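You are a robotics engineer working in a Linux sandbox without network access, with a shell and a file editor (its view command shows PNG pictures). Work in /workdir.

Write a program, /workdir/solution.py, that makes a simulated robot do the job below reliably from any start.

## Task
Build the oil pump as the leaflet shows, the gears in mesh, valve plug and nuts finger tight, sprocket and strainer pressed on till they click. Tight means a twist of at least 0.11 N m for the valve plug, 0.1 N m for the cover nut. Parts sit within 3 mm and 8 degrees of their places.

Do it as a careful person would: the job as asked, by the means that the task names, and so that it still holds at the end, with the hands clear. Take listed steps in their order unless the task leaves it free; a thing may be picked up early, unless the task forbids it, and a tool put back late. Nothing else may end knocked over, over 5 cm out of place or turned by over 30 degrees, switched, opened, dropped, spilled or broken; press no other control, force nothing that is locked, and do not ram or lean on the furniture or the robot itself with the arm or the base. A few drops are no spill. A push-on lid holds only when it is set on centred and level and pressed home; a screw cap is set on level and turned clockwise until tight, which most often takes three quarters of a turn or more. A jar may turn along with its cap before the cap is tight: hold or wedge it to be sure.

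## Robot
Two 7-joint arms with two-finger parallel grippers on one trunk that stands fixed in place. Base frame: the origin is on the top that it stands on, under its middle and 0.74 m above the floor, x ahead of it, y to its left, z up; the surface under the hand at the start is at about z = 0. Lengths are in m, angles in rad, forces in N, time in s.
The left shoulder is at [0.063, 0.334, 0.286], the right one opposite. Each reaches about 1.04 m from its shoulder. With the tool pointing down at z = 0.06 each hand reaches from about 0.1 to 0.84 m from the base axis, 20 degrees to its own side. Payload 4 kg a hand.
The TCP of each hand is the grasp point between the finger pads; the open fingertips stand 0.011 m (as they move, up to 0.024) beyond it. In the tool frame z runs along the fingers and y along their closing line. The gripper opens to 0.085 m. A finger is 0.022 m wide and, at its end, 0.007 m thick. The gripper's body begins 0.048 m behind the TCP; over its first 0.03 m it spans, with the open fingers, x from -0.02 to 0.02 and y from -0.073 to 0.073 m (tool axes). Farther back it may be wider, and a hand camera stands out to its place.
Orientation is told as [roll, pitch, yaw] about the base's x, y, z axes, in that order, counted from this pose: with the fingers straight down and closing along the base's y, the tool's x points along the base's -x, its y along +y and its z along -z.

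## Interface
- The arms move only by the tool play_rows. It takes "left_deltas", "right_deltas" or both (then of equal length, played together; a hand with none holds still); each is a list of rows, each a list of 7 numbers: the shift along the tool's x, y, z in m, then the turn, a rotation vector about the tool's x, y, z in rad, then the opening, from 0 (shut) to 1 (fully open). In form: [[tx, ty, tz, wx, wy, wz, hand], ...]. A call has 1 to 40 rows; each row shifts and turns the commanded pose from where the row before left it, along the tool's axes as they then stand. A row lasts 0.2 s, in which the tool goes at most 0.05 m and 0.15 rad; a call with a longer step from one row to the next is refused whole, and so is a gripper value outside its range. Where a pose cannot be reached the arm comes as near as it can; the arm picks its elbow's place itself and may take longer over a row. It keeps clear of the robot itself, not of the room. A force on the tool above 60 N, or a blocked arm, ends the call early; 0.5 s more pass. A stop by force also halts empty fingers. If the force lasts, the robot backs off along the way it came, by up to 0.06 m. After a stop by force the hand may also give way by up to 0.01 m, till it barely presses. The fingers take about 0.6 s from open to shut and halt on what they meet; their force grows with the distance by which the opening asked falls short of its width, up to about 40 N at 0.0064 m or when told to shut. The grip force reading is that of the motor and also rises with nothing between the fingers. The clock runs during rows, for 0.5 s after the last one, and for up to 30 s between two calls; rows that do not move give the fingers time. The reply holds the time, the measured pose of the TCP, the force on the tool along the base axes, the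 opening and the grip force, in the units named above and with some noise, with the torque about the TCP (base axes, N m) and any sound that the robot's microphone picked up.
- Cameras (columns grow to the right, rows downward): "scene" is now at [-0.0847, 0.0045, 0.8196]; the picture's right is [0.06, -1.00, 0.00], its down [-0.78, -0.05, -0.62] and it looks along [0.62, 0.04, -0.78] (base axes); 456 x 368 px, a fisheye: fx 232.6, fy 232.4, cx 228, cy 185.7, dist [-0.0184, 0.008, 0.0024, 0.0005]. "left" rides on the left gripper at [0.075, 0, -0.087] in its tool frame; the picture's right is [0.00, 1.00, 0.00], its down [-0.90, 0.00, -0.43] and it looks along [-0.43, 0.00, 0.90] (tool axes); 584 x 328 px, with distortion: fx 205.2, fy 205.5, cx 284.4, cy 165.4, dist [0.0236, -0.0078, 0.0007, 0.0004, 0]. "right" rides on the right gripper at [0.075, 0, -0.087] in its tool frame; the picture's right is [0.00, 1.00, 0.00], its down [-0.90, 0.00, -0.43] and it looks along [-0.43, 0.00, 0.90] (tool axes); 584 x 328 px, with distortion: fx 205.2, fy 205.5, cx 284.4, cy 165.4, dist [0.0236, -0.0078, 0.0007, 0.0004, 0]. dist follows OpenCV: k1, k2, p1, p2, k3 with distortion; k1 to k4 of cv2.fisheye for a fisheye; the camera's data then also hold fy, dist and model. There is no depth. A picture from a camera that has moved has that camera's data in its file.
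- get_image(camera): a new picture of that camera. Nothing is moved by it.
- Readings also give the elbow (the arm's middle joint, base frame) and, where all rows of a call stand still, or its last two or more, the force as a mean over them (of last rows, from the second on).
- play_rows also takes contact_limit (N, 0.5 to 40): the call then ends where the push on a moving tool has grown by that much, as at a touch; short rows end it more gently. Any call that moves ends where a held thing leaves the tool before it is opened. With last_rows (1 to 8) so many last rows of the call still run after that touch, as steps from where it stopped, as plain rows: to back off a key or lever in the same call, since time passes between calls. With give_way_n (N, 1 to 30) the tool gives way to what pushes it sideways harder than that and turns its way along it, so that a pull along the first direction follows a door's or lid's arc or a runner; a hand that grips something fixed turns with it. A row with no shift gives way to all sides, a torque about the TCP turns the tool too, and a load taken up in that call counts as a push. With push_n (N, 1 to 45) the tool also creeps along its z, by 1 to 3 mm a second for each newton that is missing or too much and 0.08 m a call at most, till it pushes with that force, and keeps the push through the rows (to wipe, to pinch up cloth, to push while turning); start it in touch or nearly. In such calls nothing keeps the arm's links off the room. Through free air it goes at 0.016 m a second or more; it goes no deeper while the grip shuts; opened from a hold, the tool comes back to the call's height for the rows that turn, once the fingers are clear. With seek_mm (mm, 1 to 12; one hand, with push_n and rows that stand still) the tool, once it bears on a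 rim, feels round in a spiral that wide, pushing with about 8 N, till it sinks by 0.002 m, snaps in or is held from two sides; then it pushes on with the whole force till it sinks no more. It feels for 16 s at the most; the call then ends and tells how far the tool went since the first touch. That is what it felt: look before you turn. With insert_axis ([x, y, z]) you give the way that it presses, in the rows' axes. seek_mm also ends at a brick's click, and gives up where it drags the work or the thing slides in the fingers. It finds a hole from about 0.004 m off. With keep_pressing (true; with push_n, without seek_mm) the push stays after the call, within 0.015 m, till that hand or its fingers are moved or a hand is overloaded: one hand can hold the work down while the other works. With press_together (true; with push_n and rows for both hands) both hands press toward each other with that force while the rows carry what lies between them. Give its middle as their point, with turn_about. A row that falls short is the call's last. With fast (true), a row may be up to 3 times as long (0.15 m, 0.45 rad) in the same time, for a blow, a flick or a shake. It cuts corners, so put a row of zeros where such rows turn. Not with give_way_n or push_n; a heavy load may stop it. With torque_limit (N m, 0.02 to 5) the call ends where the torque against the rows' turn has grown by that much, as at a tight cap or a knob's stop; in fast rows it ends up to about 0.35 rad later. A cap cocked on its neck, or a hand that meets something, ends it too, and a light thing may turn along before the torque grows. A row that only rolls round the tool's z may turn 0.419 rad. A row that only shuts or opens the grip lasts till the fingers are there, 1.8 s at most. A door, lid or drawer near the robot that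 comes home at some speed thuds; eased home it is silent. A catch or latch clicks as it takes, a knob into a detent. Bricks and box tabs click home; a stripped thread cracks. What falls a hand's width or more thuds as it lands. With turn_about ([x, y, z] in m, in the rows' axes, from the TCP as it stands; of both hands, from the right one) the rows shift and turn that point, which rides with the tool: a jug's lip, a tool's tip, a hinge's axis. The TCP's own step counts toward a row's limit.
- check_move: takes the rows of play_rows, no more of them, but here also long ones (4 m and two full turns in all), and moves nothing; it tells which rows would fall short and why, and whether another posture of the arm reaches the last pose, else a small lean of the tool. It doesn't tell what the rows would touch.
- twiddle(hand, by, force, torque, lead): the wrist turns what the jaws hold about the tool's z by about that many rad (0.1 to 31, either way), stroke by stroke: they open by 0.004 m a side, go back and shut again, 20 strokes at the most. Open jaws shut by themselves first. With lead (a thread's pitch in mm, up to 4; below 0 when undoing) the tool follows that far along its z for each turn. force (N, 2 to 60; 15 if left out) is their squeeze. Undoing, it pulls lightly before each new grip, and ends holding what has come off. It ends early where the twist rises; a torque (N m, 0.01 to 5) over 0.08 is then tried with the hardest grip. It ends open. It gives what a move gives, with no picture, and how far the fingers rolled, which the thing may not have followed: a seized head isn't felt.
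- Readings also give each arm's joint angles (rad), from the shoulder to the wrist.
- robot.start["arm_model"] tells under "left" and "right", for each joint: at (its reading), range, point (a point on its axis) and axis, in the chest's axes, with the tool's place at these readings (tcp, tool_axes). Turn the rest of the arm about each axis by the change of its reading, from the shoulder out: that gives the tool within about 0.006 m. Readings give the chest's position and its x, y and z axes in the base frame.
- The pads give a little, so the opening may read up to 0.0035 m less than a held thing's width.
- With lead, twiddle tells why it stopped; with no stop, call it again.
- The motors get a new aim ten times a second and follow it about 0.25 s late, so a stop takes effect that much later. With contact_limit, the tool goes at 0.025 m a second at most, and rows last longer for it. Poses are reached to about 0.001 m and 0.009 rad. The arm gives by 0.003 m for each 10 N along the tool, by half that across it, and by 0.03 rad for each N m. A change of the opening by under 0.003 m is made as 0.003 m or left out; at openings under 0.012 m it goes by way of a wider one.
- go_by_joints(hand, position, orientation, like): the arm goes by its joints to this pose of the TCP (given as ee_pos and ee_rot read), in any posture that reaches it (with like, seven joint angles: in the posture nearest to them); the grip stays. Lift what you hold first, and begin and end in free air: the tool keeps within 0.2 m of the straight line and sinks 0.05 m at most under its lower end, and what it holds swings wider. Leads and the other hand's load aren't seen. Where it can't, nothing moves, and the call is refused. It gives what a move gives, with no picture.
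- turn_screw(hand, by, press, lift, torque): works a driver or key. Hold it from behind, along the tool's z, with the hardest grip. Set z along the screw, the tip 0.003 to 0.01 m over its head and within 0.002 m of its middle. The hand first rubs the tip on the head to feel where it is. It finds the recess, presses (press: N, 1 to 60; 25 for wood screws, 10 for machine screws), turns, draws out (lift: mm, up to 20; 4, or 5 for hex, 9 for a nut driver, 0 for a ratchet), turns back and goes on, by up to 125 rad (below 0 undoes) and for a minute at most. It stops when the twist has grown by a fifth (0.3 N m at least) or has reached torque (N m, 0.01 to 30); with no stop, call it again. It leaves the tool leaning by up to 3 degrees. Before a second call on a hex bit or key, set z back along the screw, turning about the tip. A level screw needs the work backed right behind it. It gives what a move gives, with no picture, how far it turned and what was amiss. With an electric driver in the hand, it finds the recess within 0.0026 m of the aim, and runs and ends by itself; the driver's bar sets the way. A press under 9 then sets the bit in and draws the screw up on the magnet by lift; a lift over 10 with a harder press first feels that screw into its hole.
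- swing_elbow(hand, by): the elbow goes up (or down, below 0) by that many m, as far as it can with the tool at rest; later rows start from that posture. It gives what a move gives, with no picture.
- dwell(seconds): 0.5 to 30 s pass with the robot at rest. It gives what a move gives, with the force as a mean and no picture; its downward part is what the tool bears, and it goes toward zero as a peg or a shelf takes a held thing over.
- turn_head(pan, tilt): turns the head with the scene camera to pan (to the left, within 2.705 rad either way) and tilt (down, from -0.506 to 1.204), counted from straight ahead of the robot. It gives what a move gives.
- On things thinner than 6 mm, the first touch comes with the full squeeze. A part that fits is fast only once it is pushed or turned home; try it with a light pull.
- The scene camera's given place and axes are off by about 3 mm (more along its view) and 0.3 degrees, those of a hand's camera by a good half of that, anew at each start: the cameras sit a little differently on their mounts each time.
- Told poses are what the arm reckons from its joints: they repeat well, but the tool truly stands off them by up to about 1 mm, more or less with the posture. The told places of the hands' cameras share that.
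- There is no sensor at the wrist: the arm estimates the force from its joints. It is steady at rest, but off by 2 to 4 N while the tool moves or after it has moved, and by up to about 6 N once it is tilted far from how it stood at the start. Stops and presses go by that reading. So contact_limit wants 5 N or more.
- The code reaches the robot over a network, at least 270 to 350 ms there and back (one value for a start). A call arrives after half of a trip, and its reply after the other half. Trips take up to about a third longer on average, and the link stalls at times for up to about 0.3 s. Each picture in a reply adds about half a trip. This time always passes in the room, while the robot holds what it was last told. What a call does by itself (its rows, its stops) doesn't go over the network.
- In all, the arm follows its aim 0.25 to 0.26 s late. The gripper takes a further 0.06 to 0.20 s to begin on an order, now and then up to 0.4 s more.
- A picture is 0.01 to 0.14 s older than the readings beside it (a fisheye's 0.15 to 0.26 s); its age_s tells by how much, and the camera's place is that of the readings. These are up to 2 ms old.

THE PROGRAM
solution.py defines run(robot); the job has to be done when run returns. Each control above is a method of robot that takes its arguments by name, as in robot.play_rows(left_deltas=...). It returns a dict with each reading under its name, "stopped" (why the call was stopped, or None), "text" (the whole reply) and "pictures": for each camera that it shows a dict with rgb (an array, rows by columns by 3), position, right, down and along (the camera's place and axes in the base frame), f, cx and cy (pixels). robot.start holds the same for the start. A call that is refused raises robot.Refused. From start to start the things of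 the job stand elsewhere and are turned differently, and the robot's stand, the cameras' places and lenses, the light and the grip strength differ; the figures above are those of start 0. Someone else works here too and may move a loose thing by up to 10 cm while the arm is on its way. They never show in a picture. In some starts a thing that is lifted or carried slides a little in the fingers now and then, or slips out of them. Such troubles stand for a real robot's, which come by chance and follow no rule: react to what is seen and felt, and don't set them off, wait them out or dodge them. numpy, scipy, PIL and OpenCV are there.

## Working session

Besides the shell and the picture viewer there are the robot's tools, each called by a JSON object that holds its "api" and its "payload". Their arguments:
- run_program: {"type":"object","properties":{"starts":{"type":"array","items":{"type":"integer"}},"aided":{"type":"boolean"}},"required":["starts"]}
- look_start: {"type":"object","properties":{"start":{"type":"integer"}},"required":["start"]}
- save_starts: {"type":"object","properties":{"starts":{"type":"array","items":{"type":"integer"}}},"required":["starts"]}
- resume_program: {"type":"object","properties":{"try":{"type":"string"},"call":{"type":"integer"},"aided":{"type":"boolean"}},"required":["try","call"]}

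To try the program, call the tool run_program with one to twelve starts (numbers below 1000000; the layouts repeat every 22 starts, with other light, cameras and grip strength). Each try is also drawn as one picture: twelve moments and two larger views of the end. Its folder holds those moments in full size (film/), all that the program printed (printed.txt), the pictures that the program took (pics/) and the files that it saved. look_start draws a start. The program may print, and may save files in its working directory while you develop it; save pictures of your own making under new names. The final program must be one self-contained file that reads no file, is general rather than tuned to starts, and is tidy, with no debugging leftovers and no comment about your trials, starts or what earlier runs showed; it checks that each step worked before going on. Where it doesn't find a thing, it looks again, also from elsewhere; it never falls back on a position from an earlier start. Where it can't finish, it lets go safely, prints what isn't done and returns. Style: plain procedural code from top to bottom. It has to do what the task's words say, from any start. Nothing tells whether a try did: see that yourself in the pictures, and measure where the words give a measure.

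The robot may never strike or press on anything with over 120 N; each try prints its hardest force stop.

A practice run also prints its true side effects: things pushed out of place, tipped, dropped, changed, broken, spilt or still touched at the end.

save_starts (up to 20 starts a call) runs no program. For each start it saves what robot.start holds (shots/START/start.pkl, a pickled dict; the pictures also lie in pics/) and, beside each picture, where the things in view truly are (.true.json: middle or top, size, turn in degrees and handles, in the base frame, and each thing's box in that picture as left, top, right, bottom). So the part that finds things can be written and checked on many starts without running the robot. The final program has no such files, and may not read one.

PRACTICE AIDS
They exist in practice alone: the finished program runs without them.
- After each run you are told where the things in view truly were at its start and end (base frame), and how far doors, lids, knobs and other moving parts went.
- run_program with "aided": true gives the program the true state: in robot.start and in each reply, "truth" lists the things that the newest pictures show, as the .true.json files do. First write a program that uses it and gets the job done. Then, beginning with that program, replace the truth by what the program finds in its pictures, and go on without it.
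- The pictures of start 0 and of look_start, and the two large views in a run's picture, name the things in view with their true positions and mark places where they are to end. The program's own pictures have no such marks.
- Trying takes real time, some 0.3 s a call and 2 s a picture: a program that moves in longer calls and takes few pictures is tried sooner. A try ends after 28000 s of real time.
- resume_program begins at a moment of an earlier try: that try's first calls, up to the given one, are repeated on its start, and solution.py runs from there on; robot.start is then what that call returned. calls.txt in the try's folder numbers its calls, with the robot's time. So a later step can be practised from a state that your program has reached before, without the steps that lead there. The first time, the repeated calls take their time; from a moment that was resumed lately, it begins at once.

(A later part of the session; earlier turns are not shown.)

```bash
cd /workdir && cat src/30_vision.py src/40_motion.py
```

```text
# ---------------------------------------------------------------- pictures and fits

DIRECTIONS = 8


def prepare(picture, hand, tool, gap):
    """A picture without its distortion, with its edge points and, for each direction, the nearest of them."""
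    f, centre = picture['f'], np.array([picture['cx'], picture['cy']])
    height, width = picture['rgb'].shape[:2]
    lens = np.array([[f, 0, centre[0]], [0, picture['fy'], centre[1]], [0, 0, 1]])
    ideal = np.array([[f, 0, centre[0]], [0, f, centre[1]], [0, 0, 1]])
    maps = cv2.initUndistortRectifyMap(lens, np.array(picture['dist'], float), None, ideal, (width, height), cv2.CV_32FC1)
    rgb = cv2.remap(picture['rgb'].astype(np.float32), *maps, cv2.INTER_CUBIC, borderMode=cv2.BORDER_REPLICATE).clip(0, 255)
    soft = cv2.GaussianBlur(rgb, (0, 0), 0.6)
    gx, gy = (cv2.Scharr(soft, -1, *d, scale=1 / 32) for d in ((1, 0), (0, 1)))
    xx, yy, xy = (gx * gx).sum(2), (gy * gy).sum(2), (gx * gy).sum(2)
    angle = 0.5 * np.arctan2(2 * xy, xx - yy)
    steep = np.sqrt(np.hypot(xx - yy, 2 * xy))
    nx, ny = np.cos(angle), np.sin(angle)
    u, v = np.meshgrid(np.arange(width, dtype=np.float32), np.arange(height, dtype=np.float32))
    before, after = (cv2.remap(steep, u + s * nx, v + s * ny, cv2.INTER_LINEAR) for s in (-1, 1))
    floor = 2.5 * np.median(steep) + 0.012 * soft.mean(2)
    ridge = (steep > before) & (steep >= after) & (steep > floor)
    offset = 0.5 * (after - before)[ridge] / (2 * steep - before - after)[ridge]
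    strength = 1 - (floor / steep.clip(1e-6))[ridge] ** 2 * 0.8
    points = np.c_[u[ridge] + offset * nx[ridge], v[ridge] + offset * ny[ridge], strength]
    nearest = np.zeros((DIRECTIONS, height, width), np.uint16)
    for k in range(DIRECTIONS):
        chosen = ridge & (np.cos(2 * (angle - k * np.pi / DIRECTIONS)) > np.cos(0.8))
        labels = cv2.distanceTransformWithLabels((~chosen).astype(np.uint8), cv2.DIST_L2, 5, labelType=cv2.DIST_LABEL_PIXEL)[1]
        nearest[k] = np.r_[0, np.flatnonzero(chosen[ridge])][labels]
    axes = Rotation.from_matrix(np.array([picture['right'], picture['down'], picture['along']], float).T)
    view = dict(hand=hand, tool=tool, rgb=rgb.astype(np.uint8), f=f, centre=centre, points=points.astype(np.float32), nearest=nearest,
                told=shift(picture['position']) @ turned(axes.as_rotvec()), fingers=np.full((height, width), 9, np.float16))
    mount_camera(view)
    for corners in box_corners(gripper_boxes(gap, gap)[:4]):
        for side in (1, -1):
            uv, depth = project(view, carry(tool, corners * [1, side, 1]))
            mask = cv2.fillConvexPoly(np.zeros((height, width), np.uint8), cv2.convexHull(np.rint(uv).astype(np.int32)), 1)
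            view['fingers'][cv2.dilate(mask, np.ones((3, 3), np.uint8)) > 0] = 0
    view['fingers'][int(0.86 * height):] = 0
    view['depth'] = view['fingers']
    return view


def mount_camera(view):
    error = bot['mount'][view['hand']]
    pose = view['told'] @ shift(error[:3]) @ turned(error[3:])
    view['eye'], view['axes'] = pose[:3, 3], pose[:3, :3]


def project(view, points):
    """Pixels and depths of points in the base frame."""
    local = (points - view['eye']) @ view['axes']
    depth = np.maximum(local[..., 2], 0.01)
    return view['centre'] + view['f'] * local[..., :2] / depth[..., None], depth


def pixel_of(view, uv):
    height, width = view['fingers'].shape
    column, row = np.rint(uv[..., 0]), np.rint(uv[..., 1])
    inside = (column > 1) & (column < width - 2) & (row > 1) & (row < height - 2)
    return row.clip(0, height - 1).astype(np.int32), column.clip(0, width - 1).astype(np.int32), inside


def depth_of(view, thing):
    """How far a thing is from the camera at each pixel."""
    uv, depth = project(view, carry(thing['pose'], model_of(thing['kind'])['skin']))
    row, column, inside = pixel_of(view, uv)
    image = np.full(view['fingers'].shape, 9, np.float32)
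    np.minimum.at(image, (row[inside], column[inside]), depth[inside].astype(np.float32))
    size = 5 if inside.any() and model_of(thing['kind'])['cell'] / np.median(depth[inside]) > 0.006 else 3
    return cv2.erode(image, np.ones((size, size), np.uint8))


def hide_behind(views, others):
    """Notes in each view what the fingers and these other things cover."""
    for view in views:
        view['depth'] = functools.reduce(np.minimum, (depth_of(view, other) for other in others), view['fingers'].astype(np.float32))


def match_edges(view, points, tangents, pivot):
    """For edge samples: the miss across the edge and the distance to the nearest like edge point (px), that point's
    strength, whether the sample can be seen, and how the miss changes as the thing shifts and turns about pivot."""
    axes = view['axes'].astype(np.float32)
    local = (points - view['eye'].astype(np.float32)) @ axes
    depth = np.maximum(local[..., 2:], 0.01)
    uv = view['centre'].astype(np.float32) + view['f'] * local[..., :2] / depth
    plane = np.cross(local, tangents @ axes)
    plane /= np.hypot(plane[..., :1], plane[..., 1:2]) + 1e-9
    row, column, inside = pixel_of(view, uv)
    direction = np.rint(np.arctan2(plane[..., 1], plane[..., 0]) * (DIRECTIONS / np.pi)).astype(np.int32) % DIRECTIONS
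    found = view['points'][view['nearest'][direction, row, column]]
    gap = found[..., :2] - uv
    miss = gap[..., 0] * plane[..., 0] + gap[..., 1] * plane[..., 1]
    along = np.abs(gap[..., 0] * plane[..., 1] - gap[..., 1] * plane[..., 0])
    distance = np.hypot(miss, np.maximum(along - 0.7, 0))
    seen = inside & (depth[..., 0] < view['depth'][row, column] + 0.005)
    push = (plane * (view['f'] / depth)) @ axes.T
    return miss, distance, found[..., 2], seen, np.concatenate([push, np.cross(points - pivot, push)], -1)


def fit_poses(model, views, poses, widths, count, free=np.eye(6)):
    """Moves many guessed poses onto the pictures' edges, with ever narrower catch widths (px), and scores them.
    The rows of free are the shifts and turns that are allowed."""
    ways = np.asarray(free, float) * np.r_[1, 1, 1, np.full(3, 3 / model['size'])]
    samples = [outlines_for(model, spot(inverse(poses), view['eye']), count) for view in views]
    for step, width in enumerate(list(widths) + [widths[-1]]):
        pivots = spot(poses, model['middle'])
        normal, pull = np.zeros((len(poses), 6, 6)), np.zeros((len(poses), 6))
        got, possible = np.zeros(len(poses)), np.zeros(len(poses))
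        single = poses.astype(np.float32)
        for view, (points, tangents, weight) in zip(views, samples):
            miss, distance, strength, seen, slope = match_edges(
                view, carry(single, points), tangents @ single[:, :3, :3].swapaxes(1, 2), pivots[:, None].astype(np.float32))
            trust = weight * seen * strength / (1 + (distance / width) ** 2) ** 2
            got += trust.sum(1)
            possible += (weight * np.where(seen, 1, 0.1)).sum(1)
            weighted = slope * trust[..., None]
            normal += weighted.swapaxes(1, 2) @ slope
            pull += (weighted * miss[..., None]).sum(1)
        if step == len(widths):
            return poses, got / (possible + 1e-6)
        normal = ways @ normal @ ways.T
        damping = 0.004 * width * np.trace(normal, axis1=1, axis2=2) / len(ways) + 1.0
        move = 1.4 * np.linalg.solve(normal + damping[:, None, None] * np.eye(len(ways)), (pull @ ways.T)[..., None])[..., 0] @ ways
        poses = shift(pivots + move[:, :3]) @ turned(move[:, 3:]) @ shift(-pivots) @ poses


def calibrate(pump, views):
    """Finds the pump's place together with how each hand's camera truly sits on its mount."""
    model = model_of('pump')
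    samples = [visible_edges(model, spot(inverse(pump['pose']), view['eye']), 1200) for view in views]
    firmness = np.r_[np.tile(np.repeat([3 / 0.001 ** 2, 3 / 0.003 ** 2], 3), 2), 1e4, 1e4, 10]
    for width in (4, 3, 3, 2, 2, 1.5, 1.5, 1, 1, 1, 0.7, 0.7):
        normal = np.diag(firmness)
        pull = -firmness * np.r_[bot['mount']['left'], bot['mount']['right'], 0, 0, 0]
        for view, rows in zip(views, samples):
            points = carry(pump['pose'], rows[:, :3])
            miss, distance, strength, seen, slope = match_edges(view, points, rows[:, 3:6] @ pump['pose'][:3, :3].T, pump['pose'][:3, 3])
            trust = rows[:, 6] * seen * strength / (1 + (distance / width) ** 2) ** 2
            whole = np.zeros((len(rows), 15))
            first = 6 * HANDS.index(view['hand'])
            whole[:, first:first + 6] = -np.c_[slope[:, :3] @ view['axes'], np.cross(points - view['eye'], slope[:, :3]) @ view['axes']]
            whole[:, 12:] = slope[:, [0, 1, 5]]
            normal += (whole * trust[:, None]).T @ whole
            pull += whole.T @ (trust * miss)
        move = np.linalg.solve(normal, pull)
        bot['mount'] = {hand: bot['mount'][hand] + move[6 * k:6 * k + 6] for k, hand in enumerate(HANDS)}
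        pump['pose'] = shift([*move[12:14], 0]) @ pump['pose'] @ about_z(move[14])
        for view in views:
            mount_camera(view)


# ---------------------------------------------------------------- room to move

def points_of(others, near, radius):
    """Surface points of these things and of the robot's own columns, within radius of a place."""
    columns = [np.c_[np.tile(circle(diameter, x, y, 24), (40, 1)) / 1000, np.repeat(np.arange(40) * 0.01, 24)]
               for diameter, x, y in ((110, 60, 330), (110, 60, -330), (120, -20, 0))]
    points = np.concatenate(columns + [carry(other['pose'], model_of(other['kind'])['hull']) for other in others])
    return np.r_[points[np.linalg.norm(points[:, :2] - near[:2], axis=1) < radius], [[0, 0, -1]]]


def room_to_points(tools, boxes, points):
    """For each tool pose, the gap between the gripper's boxes and the nearest of the points."""
    room = np.empty(len(tools))
    for k, back in enumerate(inverse(tools)):
        x, y, z = (back[:3, :3] @ points.T + back[:3, 3:]).astype(np.float32)
        close = (z < 0.045) & (np.abs(y) < 0.11) & (np.abs(x) < np.where(z < -0.06, 0.12, 0.04))
        local = np.stack([x[close], np.abs(y[close]), z[close]])
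        room[k] = np.maximum(boxes[:, 0, :, None] - local, local - boxes[:, 1, :, None]).max(1).min(initial=0.02)
    return room


def room_to_bench(tools, boxes):
    """For each tool pose, the gripper's height over the mat and its gap to the walls behind and left of the mat."""
    corners = box_corners(boxes).reshape(-1, 3)
    corners = carry(tools, np.r_[corners, corners * [1, -1, 1]])
    return corners[..., 2].min(-1), (bench['high'] - 0.02 - corners[..., :2]).min((-1, -2))


def arm_spare(hand, tools):
    """Joint angles for these tool poses, and how far the arm is from its limits and from the walls (below 0: no go)."""
    angles, spare = joints_for(hand, tools)
    elbow, wrist, _ = arm_at(hand, angles)
    wall = np.minimum(bench['high'] - 0.075 - elbow[..., :2], bench['high'] - 0.07 - wrist[..., :2]).min(-1)
    return angles, np.minimum(spare, 5 * wall)


def others_than(*left_out):
    return [thing for thing in things if not any(thing is out for out in left_out) and thing['pose'] is not None]


# ---------------------------------------------------------------- moves

class Stuck(Exception):
    """The job can't be taken further."""


def ask(control, **arguments):
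    bot['reply'] = getattr(bot['robot'], control)(**arguments)
    return bot['reply']


def reading(hand, name):
    return np.array(bot['reply'][f'{hand}_{name}'], float)


def tool_of(hand):
    return shift(reading(hand, 'ee_pos')) @ turned(Rotation.from_euler('xyz', reading(hand, 'ee_rot')).as_rotvec()) @ DOWNWARD


def picture(hand):
    taken = bot['robot'].get_image(camera=hand)['pictures'][hand]
    return prepare(taken, hand, tool_of(hand), float(reading(hand, 'finger_gap')))


def play(hand, rows, **options):
    """Plays rows of six numbers with the hand's present opening; tells whether they were stopped."""
    rows = np.c_[rows, np.full(len(rows), bot['opening'][hand])].tolist()
    return any(ask('play_rows', **{hand + '_deltas': rows[k:k + 40]}, **options)['stopped'] for k in range(0, len(rows), 40))


def glide(hand, goal, pace=0.025, **options):
    """Moves the tool to goal in a straight line; tells whether it was stopped."""
    step = inverse(tool_of(hand)) @ goal
    count = 1 + int(max(np.linalg.norm(step[:3, 3]) / pace, np.linalg.norm(turn_of(step)) / 0.1))
    share = np.linspace(0, 1, count + 1)[:, None]
    path = shift(share * step[:3, 3]) @ turned(share * turn_of(step))
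    steps = inverse(path[:-1]) @ path[1:]
    return play(hand, np.c_[steps[:, :3, 3], turn_of(steps)], **options)


def settle(hand, goal):
    """Glides to goal through free air, and takes out what the joints' friction leaves over."""
    for _ in range(3):
        glide(hand, goal)
        miss = inverse(tool_of(hand)) @ goal
        if np.linalg.norm(miss[:3, 3]) < 0.0004 and np.linalg.norm(turn_of(miss)) < 0.006:
            return


def set_gap(hand, gap):
    bot['opening'][hand] = float(np.clip(gap / FULL_GAP, 0, 1))
    play(hand, np.zeros((2, 6)))
    return float(reading(hand, 'finger_gap'))


def by_joints(hand, goal):
    ask('go_by_joints', hand=hand, position=goal[:3, 3].tolist(), like=joints_for(hand, goal)[0].tolist(),
        orientation=Rotation.from_matrix((goal @ DOWNWARD)[:3, :3]).as_euler('xyz').tolist())


def lowest(hand, tool):
    """Height of the lowest point of the gripper and of what it holds."""
    height = room_to_bench(tool, gripper_boxes(0, FULL_GAP)[:2])[0]
    held = bot['held'][hand]
    return height if held is None else min(height, carry(tool @ held['in_hand'], model_of(held['kind'])['hull'])[:, 2].min())


def route_room(hand, stops):
    """The least room that arm and gripper have when the joints go straight from one tool pose to the next."""
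    angles = np.array([joints_for(hand, stop)[0] for stop in stops])
    angles[0] = reading(hand, 'joint angles')
    path = np.concatenate([np.linspace(a, b, 2 + int(np.abs(b - a).max() / 0.08)) for a, b in zip(angles, angles[1:])])
    elbow, wrist, tools = arm_at(hand, path)
    boxes = gripper_boxes(0, FULL_GAP)
    points = points_of(others_than(bot['held'][hand]), np.zeros(2), 2)
    room = min(room_to_points(tools, boxes, points[points[:, 2] > 0.06]).min(), room_to_bench(tools, boxes)[1].min(),
               (bench['high'] - 0.06 - np.r_[elbow, wrist][:, :2]).min(), min(lowest(hand, tool) for tool in tools[::4]) - 0.08)
    return min(room, 10 * arm_spare(hand, np.array(stops[1:]))[1].min())


def park(hand):
    """Puts an arm away, high over its own shoulder."""
    if bot['parked'][hand]:
        return
    tool = tool_of(hand)
    if lowest(hand, tool) < 0.11:
        glide(hand, shift((0.11 - lowest(hand, tool)) * UP) @ tool)
    goal = arm_at(hand, [0.35 if hand == 'left' else 0, 0.03, 0, 0.6, 0, 1.6, 0])[2]
    if 0.2 > tool[2, 3] and route_room(hand, [tool, goal]) < 0.015:
        by_joints(hand, home_of(hand))
    by_joints(hand, goal)
    bot['parked'][hand] = True


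def home_of(hand):
    """A tool pose in free air in front of the arm."""
    return shift([0.33, SIDES[hand] * 0.15, 0.33]) @ about_z(-SIDES[hand] * 0.6) @ DOWNWARD


def travel(hand, goal):
    """Takes the tool to goal over the top of everything on the bench, while the other arm is put away."""
    park(HANDS[hand == 'left'])
    bot['parked'][hand] = False
    start = tool_of(hand)
    step = inverse(start) @ goal
    if np.linalg.norm(step[:3, 3]) < 0.03 and np.linalg.norm(turn_of(step)) < 0.15:
        glide(hand, goal)
        return
    routes = []
    for level in (0.105, 0.15, 0.28):
        ends = [shift(max(0, level - lowest(hand, end)) * UP) @ end for end in (start, goal)]
        routes += [ends, [ends[0], home_of(hand), ends[1]]]
    for route in sorted(routes, key=len):
        room = route_room(hand, route)
        if room > 0.015:
            break
    else:
        route = max(routes, key=lambda stops: route_room(hand, stops))
    if route[0][2, 3] > start[2, 3] + 0.003:
        glide(hand, route[0])
    for stop in route[1:]:
        by_joints(hand, stop)
    if route[-1][2, 3] > goal[2, 3] + 0.001:
        glide(hand, goal)
```

```bash
cd /workdir && cat src/50_grasp.py dev/harness.py dev/p1.py
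```

```text
# ---------------------------------------------------------------- planning grips

def every(degrees, first=0):
    return np.radians(np.arange(first, 360, degrees))


# Ways to hold a part (mm): the point on it between the pads, its width there, how far the fingertips reach past
# that point, the turns about the part's axis at which the pads bear, and a penalty.
HOLDS = {
    'spindle': [((0, 0, 39), 11.8, 5, every(15), 0)],
    'idler gear': [((0, 0, 19), 35.8, 5, every(20, 10), 0)],
    'drive gear': [((0, 0, 60), 11.8, 10, every(15), 0)],
    'piston': [((0, 0, 15), 13.8, 4, every(15), 0)],
    'spring': [((0, 0, 18), 12.6, 6, every(15), 0)],
    'plug': [((0, 0, 16), 18.5, 4.5, every(60), 0)],
    'gasket': [((0, 0, 1), 80, 4, every(180), 0)],
    'cover': [((0, 0, 5), 79.5, 3, every(180), 0)],
    'nut': [((0, 0, 6.5), 13, 3.5, every(60), 0)],
    'sprocket': [((0, 0, 14), 22, 5.5, every(15), 0)],
    'strainer': [((0, 0, 52.5), 47.8, 7, every(10), 0)],
}


def grip_styles(kind, leans):
    """Tool poses in the part's frame: for each hold, lean and place on the pads, one pose for each turn."""
    for point, width, past, spins, penalty in HOLDS[kind]:
        for lean in leans:
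            for reach, across in [(past, 0)] + ([(3, 0), (3, 6), (3, -6)] if lean else []):
                grips = (shift(np.array(point) / 1000) @ about_z(spins) @ about_y(lean) @ DOWNWARD
                         @ shift([across / 1000, 0, reach / 1000 - fingertip(width / 1000)]))
                yield dict(grips=grips, width=width / 1000, lean=lean, cost=penalty + 0.05 * (past - reach) + 0.05 * abs(across))


def price(hand, tools, room):
    """What it costs an arm to work at these tool poses with so much room; endless where it can't."""
    angles, spare = arm_spare(hand, tools)
    spare = np.minimum(spare, arm_spare(hand, shift(0.11 * UP) @ tools)[1])
    swing = 0 if bot['parked'][hand] else np.abs(angles - reading(hand, 'joint angles')).max(-1)
    cost = 0.0015 / np.maximum(room, 1e-4) + 0.03 / np.maximum(spare, 1e-3) + 0.08 * swing + 0.05 * angles[..., 6] ** 2
    return np.where((spare > 0.01) & (room > 0.0005), cost, np.inf)


def room_at(tools, narrow, wide, points):
    boxes = gripper_boxes(narrow, wide)
    height, wall = room_to_bench(tools, boxes)
    room = np.minimum(4 * (height - 0.0008), wall)
    room[room > 0] = np.minimum(room[room > 0], room_to_points(tools[room > 0], boxes, points))
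    return room


def pick_options(thing, style, points):
    """Tool poses for one style of grip on a thing where it lies, with the opening to come in with and the room left."""
    tools = thing['pose'] @ style['grips']
    gaps = np.minimum(style['width'] + np.array([0.014, 0.007]), FULL_GAP)
    rooms = np.array([room_at(tools, style['width'], gap, points) for gap in gaps])
    rooms[1] = np.minimum(rooms[1], 0.003)
    own = room_to_points(style['grips'][:1], gripper_boxes(style['width'] + 0.003, gaps[0]), model_of(thing['kind'])['hull'])
    return tools, gaps[rooms.argmax(0)], np.where((tools[:, 2, 2] < -0.45) & (own > -0.001), rooms.max(0), -1)


def plan_direct(thing, goal):
    """The cheapest grip by which one arm can both take a thing and bring it to goal, or None."""
    here = points_of(others_than(thing), thing['pose'][:3, 3], 0.25)
    there = points_of(others_than(thing), goal[:3, 3], 0.2)
    best = dict(cost=np.inf)
    for style in grip_styles(thing['kind'], (0.3, -0.3, 0.45, -0.45, 0.6, -0.6) if thing['kind'] == 'strainer' else (0,)):
        tools, gaps, rooms = pick_options(thing, style, here)
        if rooms.max() <= 0:
            continue
        ends = goal @ style['grips']
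        end_rooms = room_at(shift(0.003 * UP) @ ends, style['width'], min(style['width'] + 0.008, FULL_GAP), there)
        for hand in HANDS:
            placing = price(hand, ends, end_rooms)
            costs = price(hand, tools, rooms) + (placing if thing['kind'] == 'cover' else placing.min())
            costs += style['cost'] + 2 * abs(style['lean']) + 0.4 * bot['parked'][hand]
            k = costs.argmin()
            if costs[k] < best['cost']:
                best = dict(cost=costs[k], hand=hand, grip=style['grips'][k], gap=gaps[k], width=style['width'])
    return best if best['cost'] < np.inf else None


SQUAT = ('idler gear', 'gasket', 'cover', 'nut', 'sprocket')
STRAINER_REST = 1.24


def free_spots(thing):
    """Places on the mat with room around them that both arms reach, the best first."""
    x, y = np.meshgrid(np.arange(bench['low'][0] + 0.1, bench['high'][0] - 0.1, 0.01),
                       np.arange(bench['low'][1] + 0.1, bench['high'][1] - 0.12, 0.01))
    places = np.c_[x.ravel(), y.ravel()]
    points = points_of(others_than(thing), np.zeros(2), 2)
    room = cKDTree(points[points[:, 2] < 0.15, :2]).query(places)[0] - model_of(thing['kind'])['size'] / 2
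    reach = np.array([np.linalg.norm(places - SHOULDERS[hand][:2], axis=1) for hand in HANDS])
    worth = np.minimum(room, 0.07) - 0.5 * np.maximum(0.27 - reach.min(0), 0) - 0.5 * np.maximum(reach.max(0) - 0.62, 0)
    worth -= 0.02 * np.abs(reach[0] - reach[1])
    chosen = []
    for k in np.argsort(-worth):
        if all(np.linalg.norm(places[k] - other) > 0.08 for other in chosen):
            chosen.append(places[k])
            if len(chosen) == 3:
                return np.c_[chosen, np.zeros(3)]


def set_down_options(hand, thing, in_hand, width, places, on_side):
    """Poses in which a thing held like this can be left on the mat, with their costs."""
    kind, grip = thing['kind'], inverse(in_hand)
    angles = [STRAINER_REST] if kind == 'strainer' else [np.pi / 2] if on_side else [0, 0.25, 0.5] if kind in SQUAT else [0]
    gap = min(width + 0.008, FULL_GAP)
    poses, costs = [], []
    for angle in angles:
        pose = min((turned(sign * angle * grip[:3, 1]) for sign in (1, -1)), key=lambda option: (option @ grip)[2, 2])
        foot = carry(pose, model_of(kind)['hull'])[:, 2].min()
        drop = max(0.0015 - room_to_bench(pose @ grip, gripper_boxes(width, gap))[0] + foot, 0.0)
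        if (pose @ grip)[2, 2] > -0.45 or drop > (0.01 if kind in SQUAT or on_side else 0.002):
            continue
        pose = shift((drop - foot) * UP - spot(pose, model_of(kind)['middle']) * [1, 1, 0]) @ pose
        for place in places:
            options = shift(place) @ about_z(every(20)) @ pose
            room = room_at(shift(0.003 * UP) @ options @ grip, width, gap, points_of(others_than(thing), place, 0.25))
            poses.append(options)
            costs.append(price(hand, options @ grip, room) + 150 * drop + 3 * (angle - angles[0]) + 1 + (pose @ grip)[2, 2])
    return (np.concatenate(poses), np.concatenate(costs)) if poses else (np.zeros((1, 4, 4)), np.array([np.inf]))


def plan_shift(thing):
    """The cheapest grip by which a thing can be moved to a free place and stood up there, or None."""
    here = points_of(others_than(thing), thing['pose'][:3, 3], 0.25)
    places = free_spots(thing)
    picks = []
    for style in grip_styles(thing['kind'], np.arange(-6, 7) * 0.25):
        tools, gaps, rooms = pick_options(thing, style, here)
        for hand in HANDS:
            costs = price(hand, tools, rooms) + style['cost'] + abs(style['lean']) + 1 + tools[:, 2, 2] + 0.4 * bot['parked'][hand]
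            k = costs.argmin()
            picks.append(dict(cost=costs[k], hand=hand, grip=style['grips'][k], gap=gaps[k], width=style['width']))
    for on_side in (False, True):
        best = dict(cost=np.inf)
        for pick in sorted(picks, key=lambda option: option['cost']):
            if pick['cost'] < best['cost']:
                cost = pick['cost'] + set_down_options(pick['hand'], thing, inverse(pick['grip']), pick['width'], places, on_side)[1].min()
                best = dict(pick, cost=cost, on_side=on_side) if cost < best['cost'] else best
        if best['cost'] < np.inf:
            return best
    return None


import sys, pickle, time, os
exec(open('/workdir/dev/draw.py').read())
np.set_printoptions(precision=4, suppress=True, linewidth=200)
SHOTS = []
def say(hand, tag):
    r = bot['reply']; txt = [l for l in r['text'].split('\n') if not l.startswith(('clock', 'left_', 'right_', 'chest', 'head')) and 'joints allow' not in l]
    print('  %-9s t%.0f' % (tag, r['clock']), hand[0], (reading(hand, 'ee_pos') * 1e3).round(1).tolist(), 'F', r[hand + '_wrist_force'], 'Tz', r[hand + '_wrist_torque'][2], 'gap', r[hand + '_finger_gap'], (r['stopped'] or '')[:75], ' '.join(txt).replace(str(r['stopped']), '')[:330])
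def snap(view, ths, at, label, w=60):
    SHOTS.append(overlay(view, ths, at, w=w, px=400, label=label)); sheet(SHOTS[-16:], 4, 'shots.png')
def begin(robot):
    sys.stdout = open('log.txt', 'w', buffering=1)
    bot.update(robot=robot, reply=robot.start, mount={h: np.zeros(6) for h in HANDS}, held={h: None for h in HANDS},
               parked={h: False for h in HANDS}, opening={h: 1.0 for h in HANDS})
def keep(name):
    pickle.dump(({k: v for k, v in bot.items() if k not in ('robot', 'reply')}, bench, things), open(name + '.pkl', 'wb'))
    print('KEPT', name, 'clock', bot['reply']['clock'])
def restore(path):
    b, be, th = pickle.load(open(path, 'rb')); bot.update(b); bench.update(be); things[:] = th; bench['low'] = bench['high'] - [0.8, 1.2]
def seed(run):
    bot['mount'], w = pickle.load(open('/workdir/dev/seed_%s.pkl' % run, 'rb')); things[:] = w
    y = things[0]['pose'][1, 3]; bench.update(high=np.array([things[0]['pose'][0, 3] + 0.46, y + 0.6]))
def part(kind, n=0): return [t for t in things if t['kind'] == kind][n]
def truth_of(name):
    r = bot['robot'].get_image(camera='scene'); return [(t['centre'], t['yaw'], t['tilt']) for t in r.get('truth') or [] if NAMES.get(t['name'], t['name']) == name]
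FLAT = np.eye(6)[[0, 1, 5]]
def take(thing, goal):
    plan = plan_direct(thing, goal)
    if plan is None:
        plan = plan_shift(thing); hand = grab(thing, plan)
        poses, costs = set_down_options(hand, thing, thing['in_hand'], thing['width'], free_spots(thing), plan['on_side']); pose = poses[costs.argmin()]
        tool = pose @ inverse(thing['in_hand']); travel(hand, shift(0.02 * UP) @ tool); glide(hand, tool, contact_limit=6); say(hand, 'setdown')
        leave(hand, thing, pose); keep(thing['kind'][:4] + '0'); plan = plan_direct(thing, goal)
    return grab(thing, plan)
def grab(thing, plan):
    hand = plan['hand']; m = model_of(thing['kind'])
    print(thing['kind'], hand, 'cost %.2f gap %.3f' % (plan['cost'], plan['gap']))
    tool = thing['pose'] @ plan['grip']; hover = shift(0.1 * UP) @ tool
    travel(hand, hover); set_gap(hand, 0.085); views = [picture(hand)]
    glide(hand, hover @ shift([0, 0.06, 0])); views.append(picture(hand))
    glide(hand, hover); glide(hand, tool @ shift([0, 0, -0.04])); views.append(picture(hand))
    hide_behind(views, others_than(thing))
    p, s = fit_poses(m, views, thing['pose'][None], [3, 2, 2, 1.5, 1, 1, 1], 400, FLAT if tilt_of(thing['pose']) < 0.06 else np.eye(6))
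    print('  refit', s.round(2), ((p[0] - thing['pose'])[:3, 3] * 1e3).round(1), 'tilt %.3f' % tilt_of(p[0])); thing['pose'] = p[0]
    tool = thing['pose'] @ plan['grip']; set_gap(hand, plan['gap'])
    settle(hand, tool @ shift([0, 0, -0.02])); glide(hand, tool, contact_limit=8); say(hand, 'down')
    set_gap(hand, 0 if thing['kind'] != 'gasket' else 0.078); say(hand, 'shut'); thing['in_hand'] = inverse(tool_of(hand)) @ thing['pose']; thing['width'] = plan['width']
    bot['held'][hand] = thing; glide(hand, shift(0.05 * UP) @ tool_of(hand)); say(hand, 'lifted')
    return hand
def aim(hand, thing, goal, above, spins):
    """goal in pump frame"""
    pump = part('pump'); m = model_of(thing['kind'])
    goals = goal @ about_z(spins); tools = pump['pose'] @ goals @ inverse(thing['in_hand'])
    there = points_of(others_than(thing), tools[0][:3, 3], 0.2)
    k = price(hand, tools, room_at(shift(0.003 * UP) @ tools, thing['width'], min(thing['width'] + 0.008, 0.085), there)).argmin()
    travel(hand, shift((above + 0.008) * UP) @ tools[k]); v = picture(hand); thing['pose'] = v['tool'] @ thing['in_hand']
    hide_behind([v], others_than(pump))
    pp, s = fit_poses(model_of('pump'), [v], pump['pose'][None], [2, 1.5, 1, 1, 0.7, 0.7], 1200, FLAT)
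    print('  pump', s.round(2), ((pp[0] - pump['pose'])[:3, 3] * 1e3).round(2), turn_of(inverse(pump['pose']) @ pp[0])[2].round(4))
    hide_behind([v], [])
    for free in (np.eye(6), FLAT):
        p, s = fit_poses(m, [v], thing['pose'][None], [3, 2, 1.5, 1, 1, 0.7, 0.7], 400, free)
        d = inverse(v['tool']) @ p[0]
        print('  inhand', len(free), s.round(2), 'mid', (spot(d, m['middle']) * 1e3).round(2), 'was', (spot(thing['in_hand'], m['middle']) * 1e3).round(2), turn_of(d @ inverse(thing['in_hand'])).round(3))
    thing['in_hand'] = d
    snap(v, [dict(kind='pump', pose=pp[0]), dict(kind=thing['kind'], pose=p[0])], spot(p[0], m['middle']), thing['kind'] + ' held', 90 if m['size'] > 0.1 else 55)
    return pp[0] @ goals[k]
def depth(hand, thing, goal): return ((inverse(goal) @ tool_of(hand) @ thing['in_hand'])[:3, 3] * 1e3).round(1).tolist()
def leave(hand, thing, goal):
    set_gap(hand, thing['width'] + 0.007); bot['held'][hand] = None; thing['pose'] = goal
    glide(hand, shift(0.05 * UP) @ tool_of(hand)); set_gap(hand, 0.06); r = bot['robot'].get_image(camera=hand)
    v = prepare(r['pictures'][hand], hand, tool_of(hand), 0.06); snap(v, [thing], spot(goal, model_of(thing['kind'])['middle']), thing['kind'] + ' left')
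    print('  truth', [(t['centre'], t['yaw'], t['tilt']) for t in r.get('truth') or [] if NAMES.get(t['name'], t['name']) == thing['kind']], 'goal', spot(goal, model_of(thing['kind'])['middle']))
def seat(x, y, z): return shift([x / 1e3, y / 1e3, z / 1e3])
def put(kind, g, entry, stop, spins=every(15), n=0, limit=7, release=True):
    """entry: height above g at which it first meets something; stop: height above g at which to let go"""
    pump = part('pump'); th = part(kind, n); hand = take(th, shift(max(stop, 0) * UP) @ pump['pose'] @ g); keep(kind[:4] + '1')
    goal = aim(hand, th, g, max(entry, 0.0), spins); tool = goal @ inverse(th['in_hand'])
    settle(hand, shift((entry + 0.003) * UP) @ tool); print(depth(hand, th, goal)); bot['goal'] = goal; bot['hand'] = hand; keep(kind[:4] + '2')
    glide(hand, shift(stop * UP) @ tool, contact_limit=limit); say(hand, 'insert'); print(depth(hand, th, goal))
    if depth(hand, th, goal)[2] > stop * 1e3 + 4 and release:
        play(hand, np.zeros((3, 6)), push_n=8, seek_mm=4); say(hand, 'seek'); print(depth(hand, th, goal))
    if release: leave(hand, th, goal); keep(kind[:4] + '3')
    return hand, th, goal
def recheck(hand, th):
    v = picture(hand); hide_behind([v], []); m = model_of(th['kind'])
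    G = th['pose'] @ about_z(np.arange(0, 6.28 / m['fold'], 0.1)); p, s = fit_poses(m, [v], G, [2, 1.5, 1, 1], 400, FLAT); th['pose'] = p[s.argmax()]
    snap(v, [th], spot(th['pose'], m['middle']), 'recheck %.2f' % s.max())
def run(robot):
    begin(robot); restore('/workdir/runs/015_start5/cove3.pkl'); pump = part('pump')
    for n, tq in ((3, 0.2), (0, 0.3)):
        hand, th, goal = put('nut', seat(*STUDS[n], 63.3), 0.0075, -0.001, n=n, release=False); keep('nut3%d' % n)
        play(hand, np.zeros((5, 6)), push_n=6); say(hand, 'push'); print(depth(hand, th, goal))
        for k in range(4):
            ask('twiddle', hand=hand, by=31, force=15, torque=tq, lead=1.25); say(hand, 'twiddle'); print(depth(hand, th, goal))
            if bot['reply']['stopped']: break
        leave(hand, th, goal); keep('nut5%d' % n)
    hand, th, goal = put('sprocket', seat(-AXLE, 0, 76), 0.015, -0.001, release=False); keep('spr3')
    for f in (10, 20, 30, 42):
        play(hand, np.zeros((8, 6)), push_n=f); say(hand, 'push%d' % f); print(depth(hand, th, goal))
    leave(hand, th, goal); keep('spr5')
    hand, th, goal = put('strainer', seat(INLET, 0, 29.7), 0.012, -0.001, release=False); keep('str3')
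    axis = tool_of(hand)[2, :3] * -1; print(axis)
    for f in (10, 20, 30, 42):
        try: play(hand, np.zeros((8, 6)), push_n=f, insert_axis=axis.tolist())
        except robot.Refused as e:
            print(e); play(hand, np.zeros((8, 6)), push_n=f, seek_mm=2, insert_axis=axis.tolist())
        say(hand, 'push%d' % f); print(depth(hand, th, goal))
    leave(hand, th, goal); keep('str5')
```

```bash
cd /workdir && cat dev/lib.py dev/draw.py dev/mkseed.py dev/t5.py dev/exp3.py dev/base.py dev/mk.sh dev/truth.py; ls shots | head -30; ls runs/011_start0 runs/011_start0/pics | head -50; ls old pics
```

```text
import glob,pickle,sys,time,json
sys.path.insert(0,'/workdir/dev')
for _f in sorted(glob.glob('/workdir/src/*.py')): exec(compile(open(_f).read(),_f,'exec'))
np.set_printoptions(precision=4,suppress=True,linewidth=180)
exec(open('/workdir/dev/draw.py').read())
RUNS=sorted(glob.glob('/workdir/runs/011_*'))+['/workdir/runs/010_start15']
bot['mount']={h:np.zeros(6) for h in HANDS}
def tool_from(r,h): return shift(r[h+'_ee_pos'])@turned(Rotation.from_euler('xyz',r[h+'_ee_rot']).as_rotvec())@DOWNWARD
CAMS,PUMPS=pickle.load(open('/workdir/dev/cams.pkl','rb'))
def dataset(run):
    P=pickle.load(open(run+'/pics.pkl','rb')); bot['mount']={h:CAMS[run,h].copy() for h in HANDS}; V=[]
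    for p in P:
        if p['hand']=='scene': continue
        v=prepare(p,p['hand'],tool_from(p['read'],p['hand']),p['read'][p['hand']+'_finger_gap']); v['tag']=p['tag']; V.append(v)
    R,t=PUMPS[RUNS.index(run)]; T=shift(t); T[:3,:3]=R
    return V,truths(P),T,P
NAMES={'idler spindle':'spindle','relief piston':'piston','relief spring':'spring','valve plug':'plug','red gasket':'gasket','pump cover':'cover','cover nut':'nut','drive sprocket':'sprocket','pickup strainer':'strainer','cover rest':'rest','gasket rest':'rest'}
def truths(P):
    out={}
    for p in P:
        for t in p['truth'] or []: out[t['name'],tuple(t['centre'])]=dict(t,kind=NAMES.get(t['name'],t['name']))
    return [t for t in out.values() if t['kind'] in SHAPES]
def overlay(view,ths,at=None,w=60,k=2,px=None,label=None):
    im=(255*(view["rgb"]/255.)**0.65).astype(np.uint8)
    if at is None: x0=y0=0
    else:
        c=project(view,np.array(at))[0].clip(-999,999); x0,y0=int(c[0])-w,int(c[1])-w
        im=cv2.warpAffine(im,np.float32([[1,0,-x0],[0,1,-y0]]),(2*w,2*w))
    if px: k=px/im.shape[1]
    im=cv2.resize(im,None,fx=k,fy=k,interpolation=cv2.INTER_CUBIC)
    for t in ths:
        m=model_of(t['kind']); e=visible_edges(m,spot(inverse(t['pose']),view['eye']),1000 if t['kind']=='pump' else 200)
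        uv=(project(view,carry(t['pose'],e[:,:3]))[0]-[x0,y0]+0.5)*k-0.5
        for u,v in uv:
            if abs(u)<5000 and abs(v)<5000: cv2.circle(im,(int(u*16),int(v*16)),10,(0,255,255) if t['kind']=='pump' else (255,0,255),-1,cv2.LINE_AA,4)
    if label: cv2.putText(im,label,(4,14),0,0.45,(255,255,0),1,cv2.LINE_AA)
    return im
def sheet(ims,n,name='/workdir/dev/v.png'):
    H=max(i.shape[0] for i in ims);W=max(i.shape[1] for i in ims)
    out=np.zeros(((len(ims)+n-1)//n*H,n*W,3),np.uint8)
    for i,im in enumerate(ims): out[i//n*H:i//n*H+im.shape[0],i%n*W:i%n*W+im.shape[1]]=im
    cv2.imwrite(name,out[...,::-1])
exec(open('/workdir/dev/lib.py').read())
def guesses(m,c,tilt):
    spins=np.arange(0,2*np.pi/m['fold']-0.01,0.25 if m['fold']>2 else 0.15) if m['fold']<48 else [0]
    A=[np.eye(4)] if tilt<1.5 else [about_z(a)@about_y(np.radians(tilt))@about_z(-a) for a in np.arange(0,6.28,0.3)]
    return np.array([shift(c)@a@about_z(s)@shift(-m['middle']) for a in A for s in spins])
for run in RUNS:
    V,T,pump,P=dataset(run); W=[dict(kind='pump',pose=pump)]
    for t in T:
        m=model_of(t['kind']); c=np.array(t['centre'])
        if t['kind']=='leaflet': W.append(dict(kind='leaflet',pose=shift(c)@about_z(np.radians(t['yaw']+90))@shift([-0.021,0,0])@about_y(-1.047))); continue
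        if t['kind']=='valve block': c[2]=0.006
        vs=sorted([v for v in V if pixel_of(v,project(v,c)[0])[2] and v['fingers'][pixel_of(v,project(v,c)[0])[:2]]>1],key=lambda v:np.linalg.norm(v['eye']-c))[:5]
        hide_behind(vs,W[:1]); flat=t['tilt']<1.5
        G,s=fit_poses(m,vs,guesses(m,c,t['tilt']),[3,2,1.5,1.5],90,np.eye(6)[[0,1,5]] if flat else np.eye(6)); G=G[np.argsort(-s)[:6]]
        G,s=fit_poses(m,vs,G,[1.5,1,1,1],300,np.eye(6)[[0,1,5]] if flat else np.eye(6)); W.append(dict(kind=t['kind'],pose=G[s.argmax()],score=s.max()))
    pickle.dump((bot['mount'],W),open('/workdir/dev/seed_%s.pkl'%run.split('start')[1],'wb'))
    print(run[-8:],' '.join('%s %.2f'%(w['kind'][:5],w['score']) for w in W if 'score' in w))
exec(open('/workdir/dev/lib.py').read())
def seat(x, y, z): return shift([x / 1e3, y / 1e3, z / 1e3])
GO={'spindle':seat(AXLE,0,16.5),'idler gear':seat(AXLE,0,39.5),'drive gear':seat(-AXLE,0,17),'piston':seat(VALVE,0,58),'spring':seat(VALVE,0,57),'plug':seat(VALVE,0,58.5),'gasket':seat(0,0,52.5),'cover':seat(0,0,54),'nut':seat(38,29,64),'sprocket':seat(-AXLE,0,78),'strainer':seat(INLET,0,30)}
bot.update(parked={h:True for h in HANDS},held={h:None for h in HANDS})
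for run in RUNS:
    bot['mount'],w=pickle.load(open('/workdir/dev/seed_%s.pkl'%run.split('start')[1],'rb')); things[:]=w; p=w[0]['pose']
    bench.update(high=np.array([p[0,3]+0.46,p[1,3]+0.6]),low=np.array([p[0,3]-0.34,p[1,3]-0.6])); out=[]; t0=time.time()
    for kind in GO:
        for th in [t for t in things if t['kind']==kind]:
            pl=plan_direct(th,p@GO[kind])
            if pl is None or pl['cost']>3:
                sh=plan_shift(th)
                out.append('%s(T%d) %s->%s'%(kind[:6],np.degrees(tilt_of(th['pose'])),pl and '%.1f'%pl['cost'],sh and '%s%.1f t%d%s'%(sh['hand'][0],sh['cost'],180-np.degrees(tilt_of(th['pose']@sh['grip'])),'S' if sh['on_side'] else '')))
            things[:]=[t for t in things if t is not th]
    print(run[-8:],'%.0fs'%(time.time()-t0),'; '.join(out))
def fproject(pic,P):
    A=np.array([pic['right'],pic['down'],pic['along']]); q=(np.asarray(P)-pic['position'])@A.T; d=pic['dist']
    r=np.hypot(q[...,0],q[...,1]); th=np.arctan2(r,q[...,2]); t2=th*th
    k=th*(1+t2*(d[0]+t2*(d[1]+t2*(d[2]+t2*d[3]))))/np.maximum(r,1e-9)
    return np.stack([pic['cx']+pic['f']*q[...,0]*k,pic['cy']+pic['fy']*q[...,1]*k],-1)
def bench(p):
    X,Y=np.meshgrid(np.arange(-0.4,1.0,0.005),np.arange(-1.1,1.1,0.005),indexing='ij')
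    uv=fproject(p,np.stack([X,Y,0*X],-1)).astype(np.float32)
    o=cv2.remap(p['rgb'],uv[...,0],uv[...,1],cv2.INTER_LINEAR).astype(float)
    g=(o[...,1]>1.15*o[...,0])&(o[...,1]>1.08*o[...,2])&(o[...,1]>25)
    g=cv2.morphologyEx(g.astype(np.uint8),cv2.MORPH_OPEN,np.ones((3,3)))>0
    return np.percentile(X[g],[0.3,99.7]),np.percentile(Y[g],[0.3,99.7])
def run(robot):
    sys.stdout=open("log.txt","w",buffering=1)
    begin(robot)
    park('right'); park('left')
    xs,ys=bench(robot.start['pictures']['scene'])
    S['r']=robot.turn_head(pan=float(np.arctan2(ys.mean(),0.45)),tilt=1.0); p=pic('scene','scene')
    xs,ys=bench(p); x0=xs[0]; ym=ys.mean(); print(xs,ys)
    for h,s in(('left',1),('right',-1)):
        R=rot([0,0,s*np.pi/2])
        for i,dy in enumerate(np.linspace(0.45,-0.03,6)):
            go(h,np.array([max(0.3,x0+0.34),ym+s*dy,0.185]),R); pic(h,'survey')
        c=np.array([x0+0.335,ym-0.01,0.05]); az=np.arctan2(*(c-SH[h])[1::-1])
        for k in (-1.4*s,0,1.4*s):
            p,R=view(c,0.19,az+np.pi+k,0.45,0.15)
            q=ik(h,p,R)
            if q[3]>2.48 or (h=='left' and 0.334-0.42*np.sin(q[1])*np.sin(q[0])>ys[1]-0.075): continue
            go(h,p,R); pic(h,'pump')
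        park(h)
    dump()
import numpy as np, pickle, os, sys, json, time
import cv2
from scipy.spatial.transform import Rotation as Rot
R0=np.diag([-1.,1.,-1.])
def rot(rpy): return Rot.from_euler('xyz',rpy).as_matrix()@R0
def rpy(R): return Rot.from_matrix(R@R0).as_euler('xyz')
def rv(v): return Rot.from_rotvec(v).as_matrix()
CAM=np.array([0.075,0,-0.087])
SH={'left':np.array([0.06,0.33,0.286]),'right':np.array([0.06,-0.33,0.286])}
S={}
def begin(robot):
    S['robot']=robot; S['r']=robot.start; S['g']={h:min(1,robot.start[h+'_finger_gap']/0.085) for h in SH}
    S['cmd']={h:pose(h) for h in SH}
def pose(h):
    r=S['r']; return np.array(r[h+'_ee_pos']),rot(r[h+'_ee_rot'])
def brief(h,tag=''):
    r=S['r']
    first=[l for l in r['text'].split('\n') if not l.startswith(('clock','left','right','chest','head'))]
    print(tag,'t',r['clock'],h,r[h+'_ee_pos'],r[h+'_ee_rot'],'F',r[h+'_wrist_force'],'T',r[h+'_wrist_torque'],'gap',r[h+'_finger_gap'],r[h+'_grasp_force'],'q',r[h+'_joint angles'],'STOP',r['stopped'],first)
def rows_for(path,g):
    rows=[]
    for (p0,Ra),(p1,Rb) in zip(path,path[1:]):
        rows.append([float(x) for x in (*(Ra.T@(p1-p0)),*Rot.from_matrix(Ra.T@Rb).as_rotvec(),g)])
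    return rows
def line(p0,Ra,p1,Rb,step=0.045,ang=0.14):
    w=Rot.from_matrix(Ra.T@Rb).as_rotvec(); d=np.array(p1)-p0
    n=int(max(np.linalg.norm(d)/step,np.linalg.norm(w)/ang))+1
    return [(p0+d*i/n,Ra@rv(w*i/n)) for i in range(n+1)]
def play(h,rows,**kw):
    for i in range(0,len(rows),40):
        S['r']=S['robot'].play_rows(**{h+'_deltas':rows[i:i+40]},**kw)
        p,R=S['cmd'][h]
        for r in rows[i:i+40]:
            p=p+R@np.array(r[:3]); R=R@rv(r[3:6])
        S['cmd'][h]=(p,R); pm,Rm=pose(h)
        if S['r']['stopped'] or 'push_n' in kw or 'give_way_n' in kw or np.linalg.norm(pm-p)>0.006:
            if np.linalg.norm(pm-p)>0.006 and not kw: brief(h,'SHORT '+str(p.round(4)))
            S['cmd'][h]=(pm,Rm)
        if S['r']['stopped']: break
    return S['r']
def move(h,p,R=None,g=None,step=0.045,**kw):
    if g is not None: S['g'][h]=g
    p0,Ra=S['cmd'][h]
    if R is None: R=Ra
    return play(h,rows_for(line(p0,Ra,p,R,step),S['g'][h]),**kw)
def polar(h,p,R):
    d=p-SH[h]; az=np.arctan2(d[1],d[0])
    z=R[:,2]; ax=np.cross([0,0,-1],z); s=np.linalg.norm(ax)
    tilt=ax/max(s,1e-9)*np.arctan2(s,-z[2])
    x=(rv(-tilt)@R)[:,0]
    spin=(np.arctan2(x[1],x[0])-az+np.pi)%(2*np.pi)-np.pi
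    return np.array([az,np.hypot(d[0],d[1]),p[2],spin,*(rv([0,0,-az])@tilt)[:2]])
def unpolar(h,c):
    az,r,z,spin,t0,t1=c
    p=np.array([SH[h][0]+r*np.cos(az),SH[h][1]+r*np.sin(az),z])
    return p,rv([0,0,az])@rv([t0,t1,0])@rv([0,0,spin+np.pi])@R0
def swing(h,p,R,g=None,**kw):
    if g is not None: S['g'][h]=g
    a=polar(h,*S['cmd'][h]); b=polar(h,np.array(p,float),R)
    for n in range(1,200):
        path=[unpolar(h,a+(b-a)*i/n) for i in range(n+1)]
        rows=rows_for(path,S['g'][h]); A=np.array(rows)
        if np.linalg.norm(A[:,:3],axis=1).max()<0.048 and np.linalg.norm(A[:,3:6],axis=1).max()<0.145: break
    return play(h,rows,**kw)
def pic(h,tag=''):
    r=S['robot'].get_image(camera=h)
    p=dict(r['pictures'][h]); p['hand']=h; p['tag']=tag; p['truth']=r.get('truth'); p['read']={k:v for k,v in S['r'].items() if k not in('pictures','truth','text')}
    S.setdefault('pics',[]).append(p); return p
def dump(name='pics.pkl'): pickle.dump(S.get('pics',[]),open(name,'wb'))

def home(h,y,x=0.36,z=0.33):
    p,R=pose(h)
    move(h,[min(p[0],x),p[1],max(p[2],0.33)])
    tp=np.array([x,y,z]); d=tp-SH[h]; az=np.arctan2(d[1],d[0])
    tp,R=unpolar(h,[az,np.hypot(d[0],d[1]),z,0,0,0])
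    S['r']=S['robot'].go_by_joints(hand=h,position=tp.tolist(),orientation=rpy(R).tolist(),like=[-az if h=='left' else az,0,0,1.7,0,1.4,0]); S['cmd'][h]=(tp,R)
def view(target,d,az,theta,up=0.26):
    R=rv([0,0,az])@rot([0,-(theta-0.445+up),0])
    v=np.array([np.sin(theta)*np.cos(az),np.sin(theta)*np.sin(az),-np.cos(theta)])
    return np.array(target)-d*v-R@CAM,R
def still(h,n=1): return play(h,[[0]*6+[S['g'][h]]]*n)
def Rz(a): return rv([0,0,a])
def Ry(a): return rv([0,a,0])
def ik(h,p,R):
    s=1 if h=='left' else -1
    w=np.array(p)-0.3095*R[:,2]-SH[h]; az=np.arctan2(w[1],w[0]); d=np.linalg.norm(w)
    c=(d*d-0.4208**2-0.3144**2)/(2*0.4208*0.3144)
    if abs(c)>1: return None
    q4=np.arccos(c); q2=np.arccos(w[2]/d)-np.arctan2(0.3144*np.sin(q4),0.4208+0.3144*c)
    M=(Rz(az)@Ry(q2+q4)).T@R@Rz(np.pi)
    k=1 if M[0,2]>=0 else -1
    return np.array([-s*az,q2,0,q4,s*np.arctan2(k*M[1,2],k*M[0,2]),k*np.arccos(M[2,2]),s*np.arctan2(k*M[2,1],-k*M[2,0])])
def fk(h,q):
    s=1 if h=='left' else -1
    A=Rz(-s*q[0])@Ry(q[1]); B=A@Rz(s*q[2])@Ry(q[3]); R=B@Rz(s*q[4])@Ry(q[5])@Rz(s*q[6]+np.pi)
    return SH[h]+0.4208*A[:,2]+0.3144*B[:,2]+0.3095*R[:,2],R
def go(h,p,R,tag='go'):
    q=ik(h,p,R); t0=S['r']['clock']; q0=np.array(S['r'][h+'_joint angles'])
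    S['r']=S['robot'].go_by_joints(hand=h,position=[float(x) for x in p],orientation=rpy(R).tolist(),like=q.tolist()); S['cmd'][h]=(np.array(p),R)
    pm,Rm=pose(h)
    print(tag,h,'dt %.1f dq %.2f'%(S['r']['clock']-t0,abs(q-q0).max()),'err',((pm-p)*1e3).round(1),'qerr',(S['r'][h+'_joint angles']-q).round(2),'q2 %.2f'%q[1],S['r']['stopped'] or '','LEANT' if 'leant' in S['r']['text'] else '')
def park(h): go(h,*fk(h,[0.35 if h=='left' else 0,0.03,0,0.6,0,1.6,0]),'park')
cd /workdir; cat src/*.py dev/harness.py dev/$1.py > solution.py
import json,glob
def truth(s):
    out={}
    for c in ['scene','left','right']:
        for t in json.load(open(f'/workdir/shots/{s}/pics/000_{c}.true.json'))['things']:
            out[(t['name'],tuple(t['centre']))]=t
    return list(out.values())
if __name__=='__main__':
    names={}
    for s in range(24):
        for t in truth(s):
            names.setdefault(t['name'],[]).append((s,t))
    for n,l in names.items():
        print(n, l[0][1]['size'])
        for s,t in l: print('   ',s,t['centre'],t['size'] if t['size']!=l[0][1]['size'] else '',t['yaw'],t['tilt'],t['foot_top_z'], {k:v for k,v in t.items() if k not in('name','centre','size','yaw','tilt','foot_top_z','box')} or '')
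0
1
10
11
12
13
14
15
16
17
18
19
2
20
21
22
23
3
4
5
6
7
8
9
runs/011_start0:
calls.txt
film
film.png
log.txt
pics
pics.pkl
printed.txt
solution.py

runs/011_start0/pics:
000_left.json
000_left.png
000_right.json
000_right.png
000_scene.json
000_scene.png
006_scene.json
006_scene.png
009_left.json
009_left.png
011_left.json
011_left.png
013_left.json
013_left.png
016_left.json
016_left.png
018_left.json
018_left.png
021_left.json
021_left.png
023_left.json
023_left.png
026_left.json
026_left.png
029_left.json
029_left.png
034_right.json
034_right.png
036_right.json
036_right.png
038_right.json
038_right.png
041_right.json
041_right.png
044_right.json
044_right.png
046_right.json
046_right.png
048_right.json
old:
src1

pics:
```

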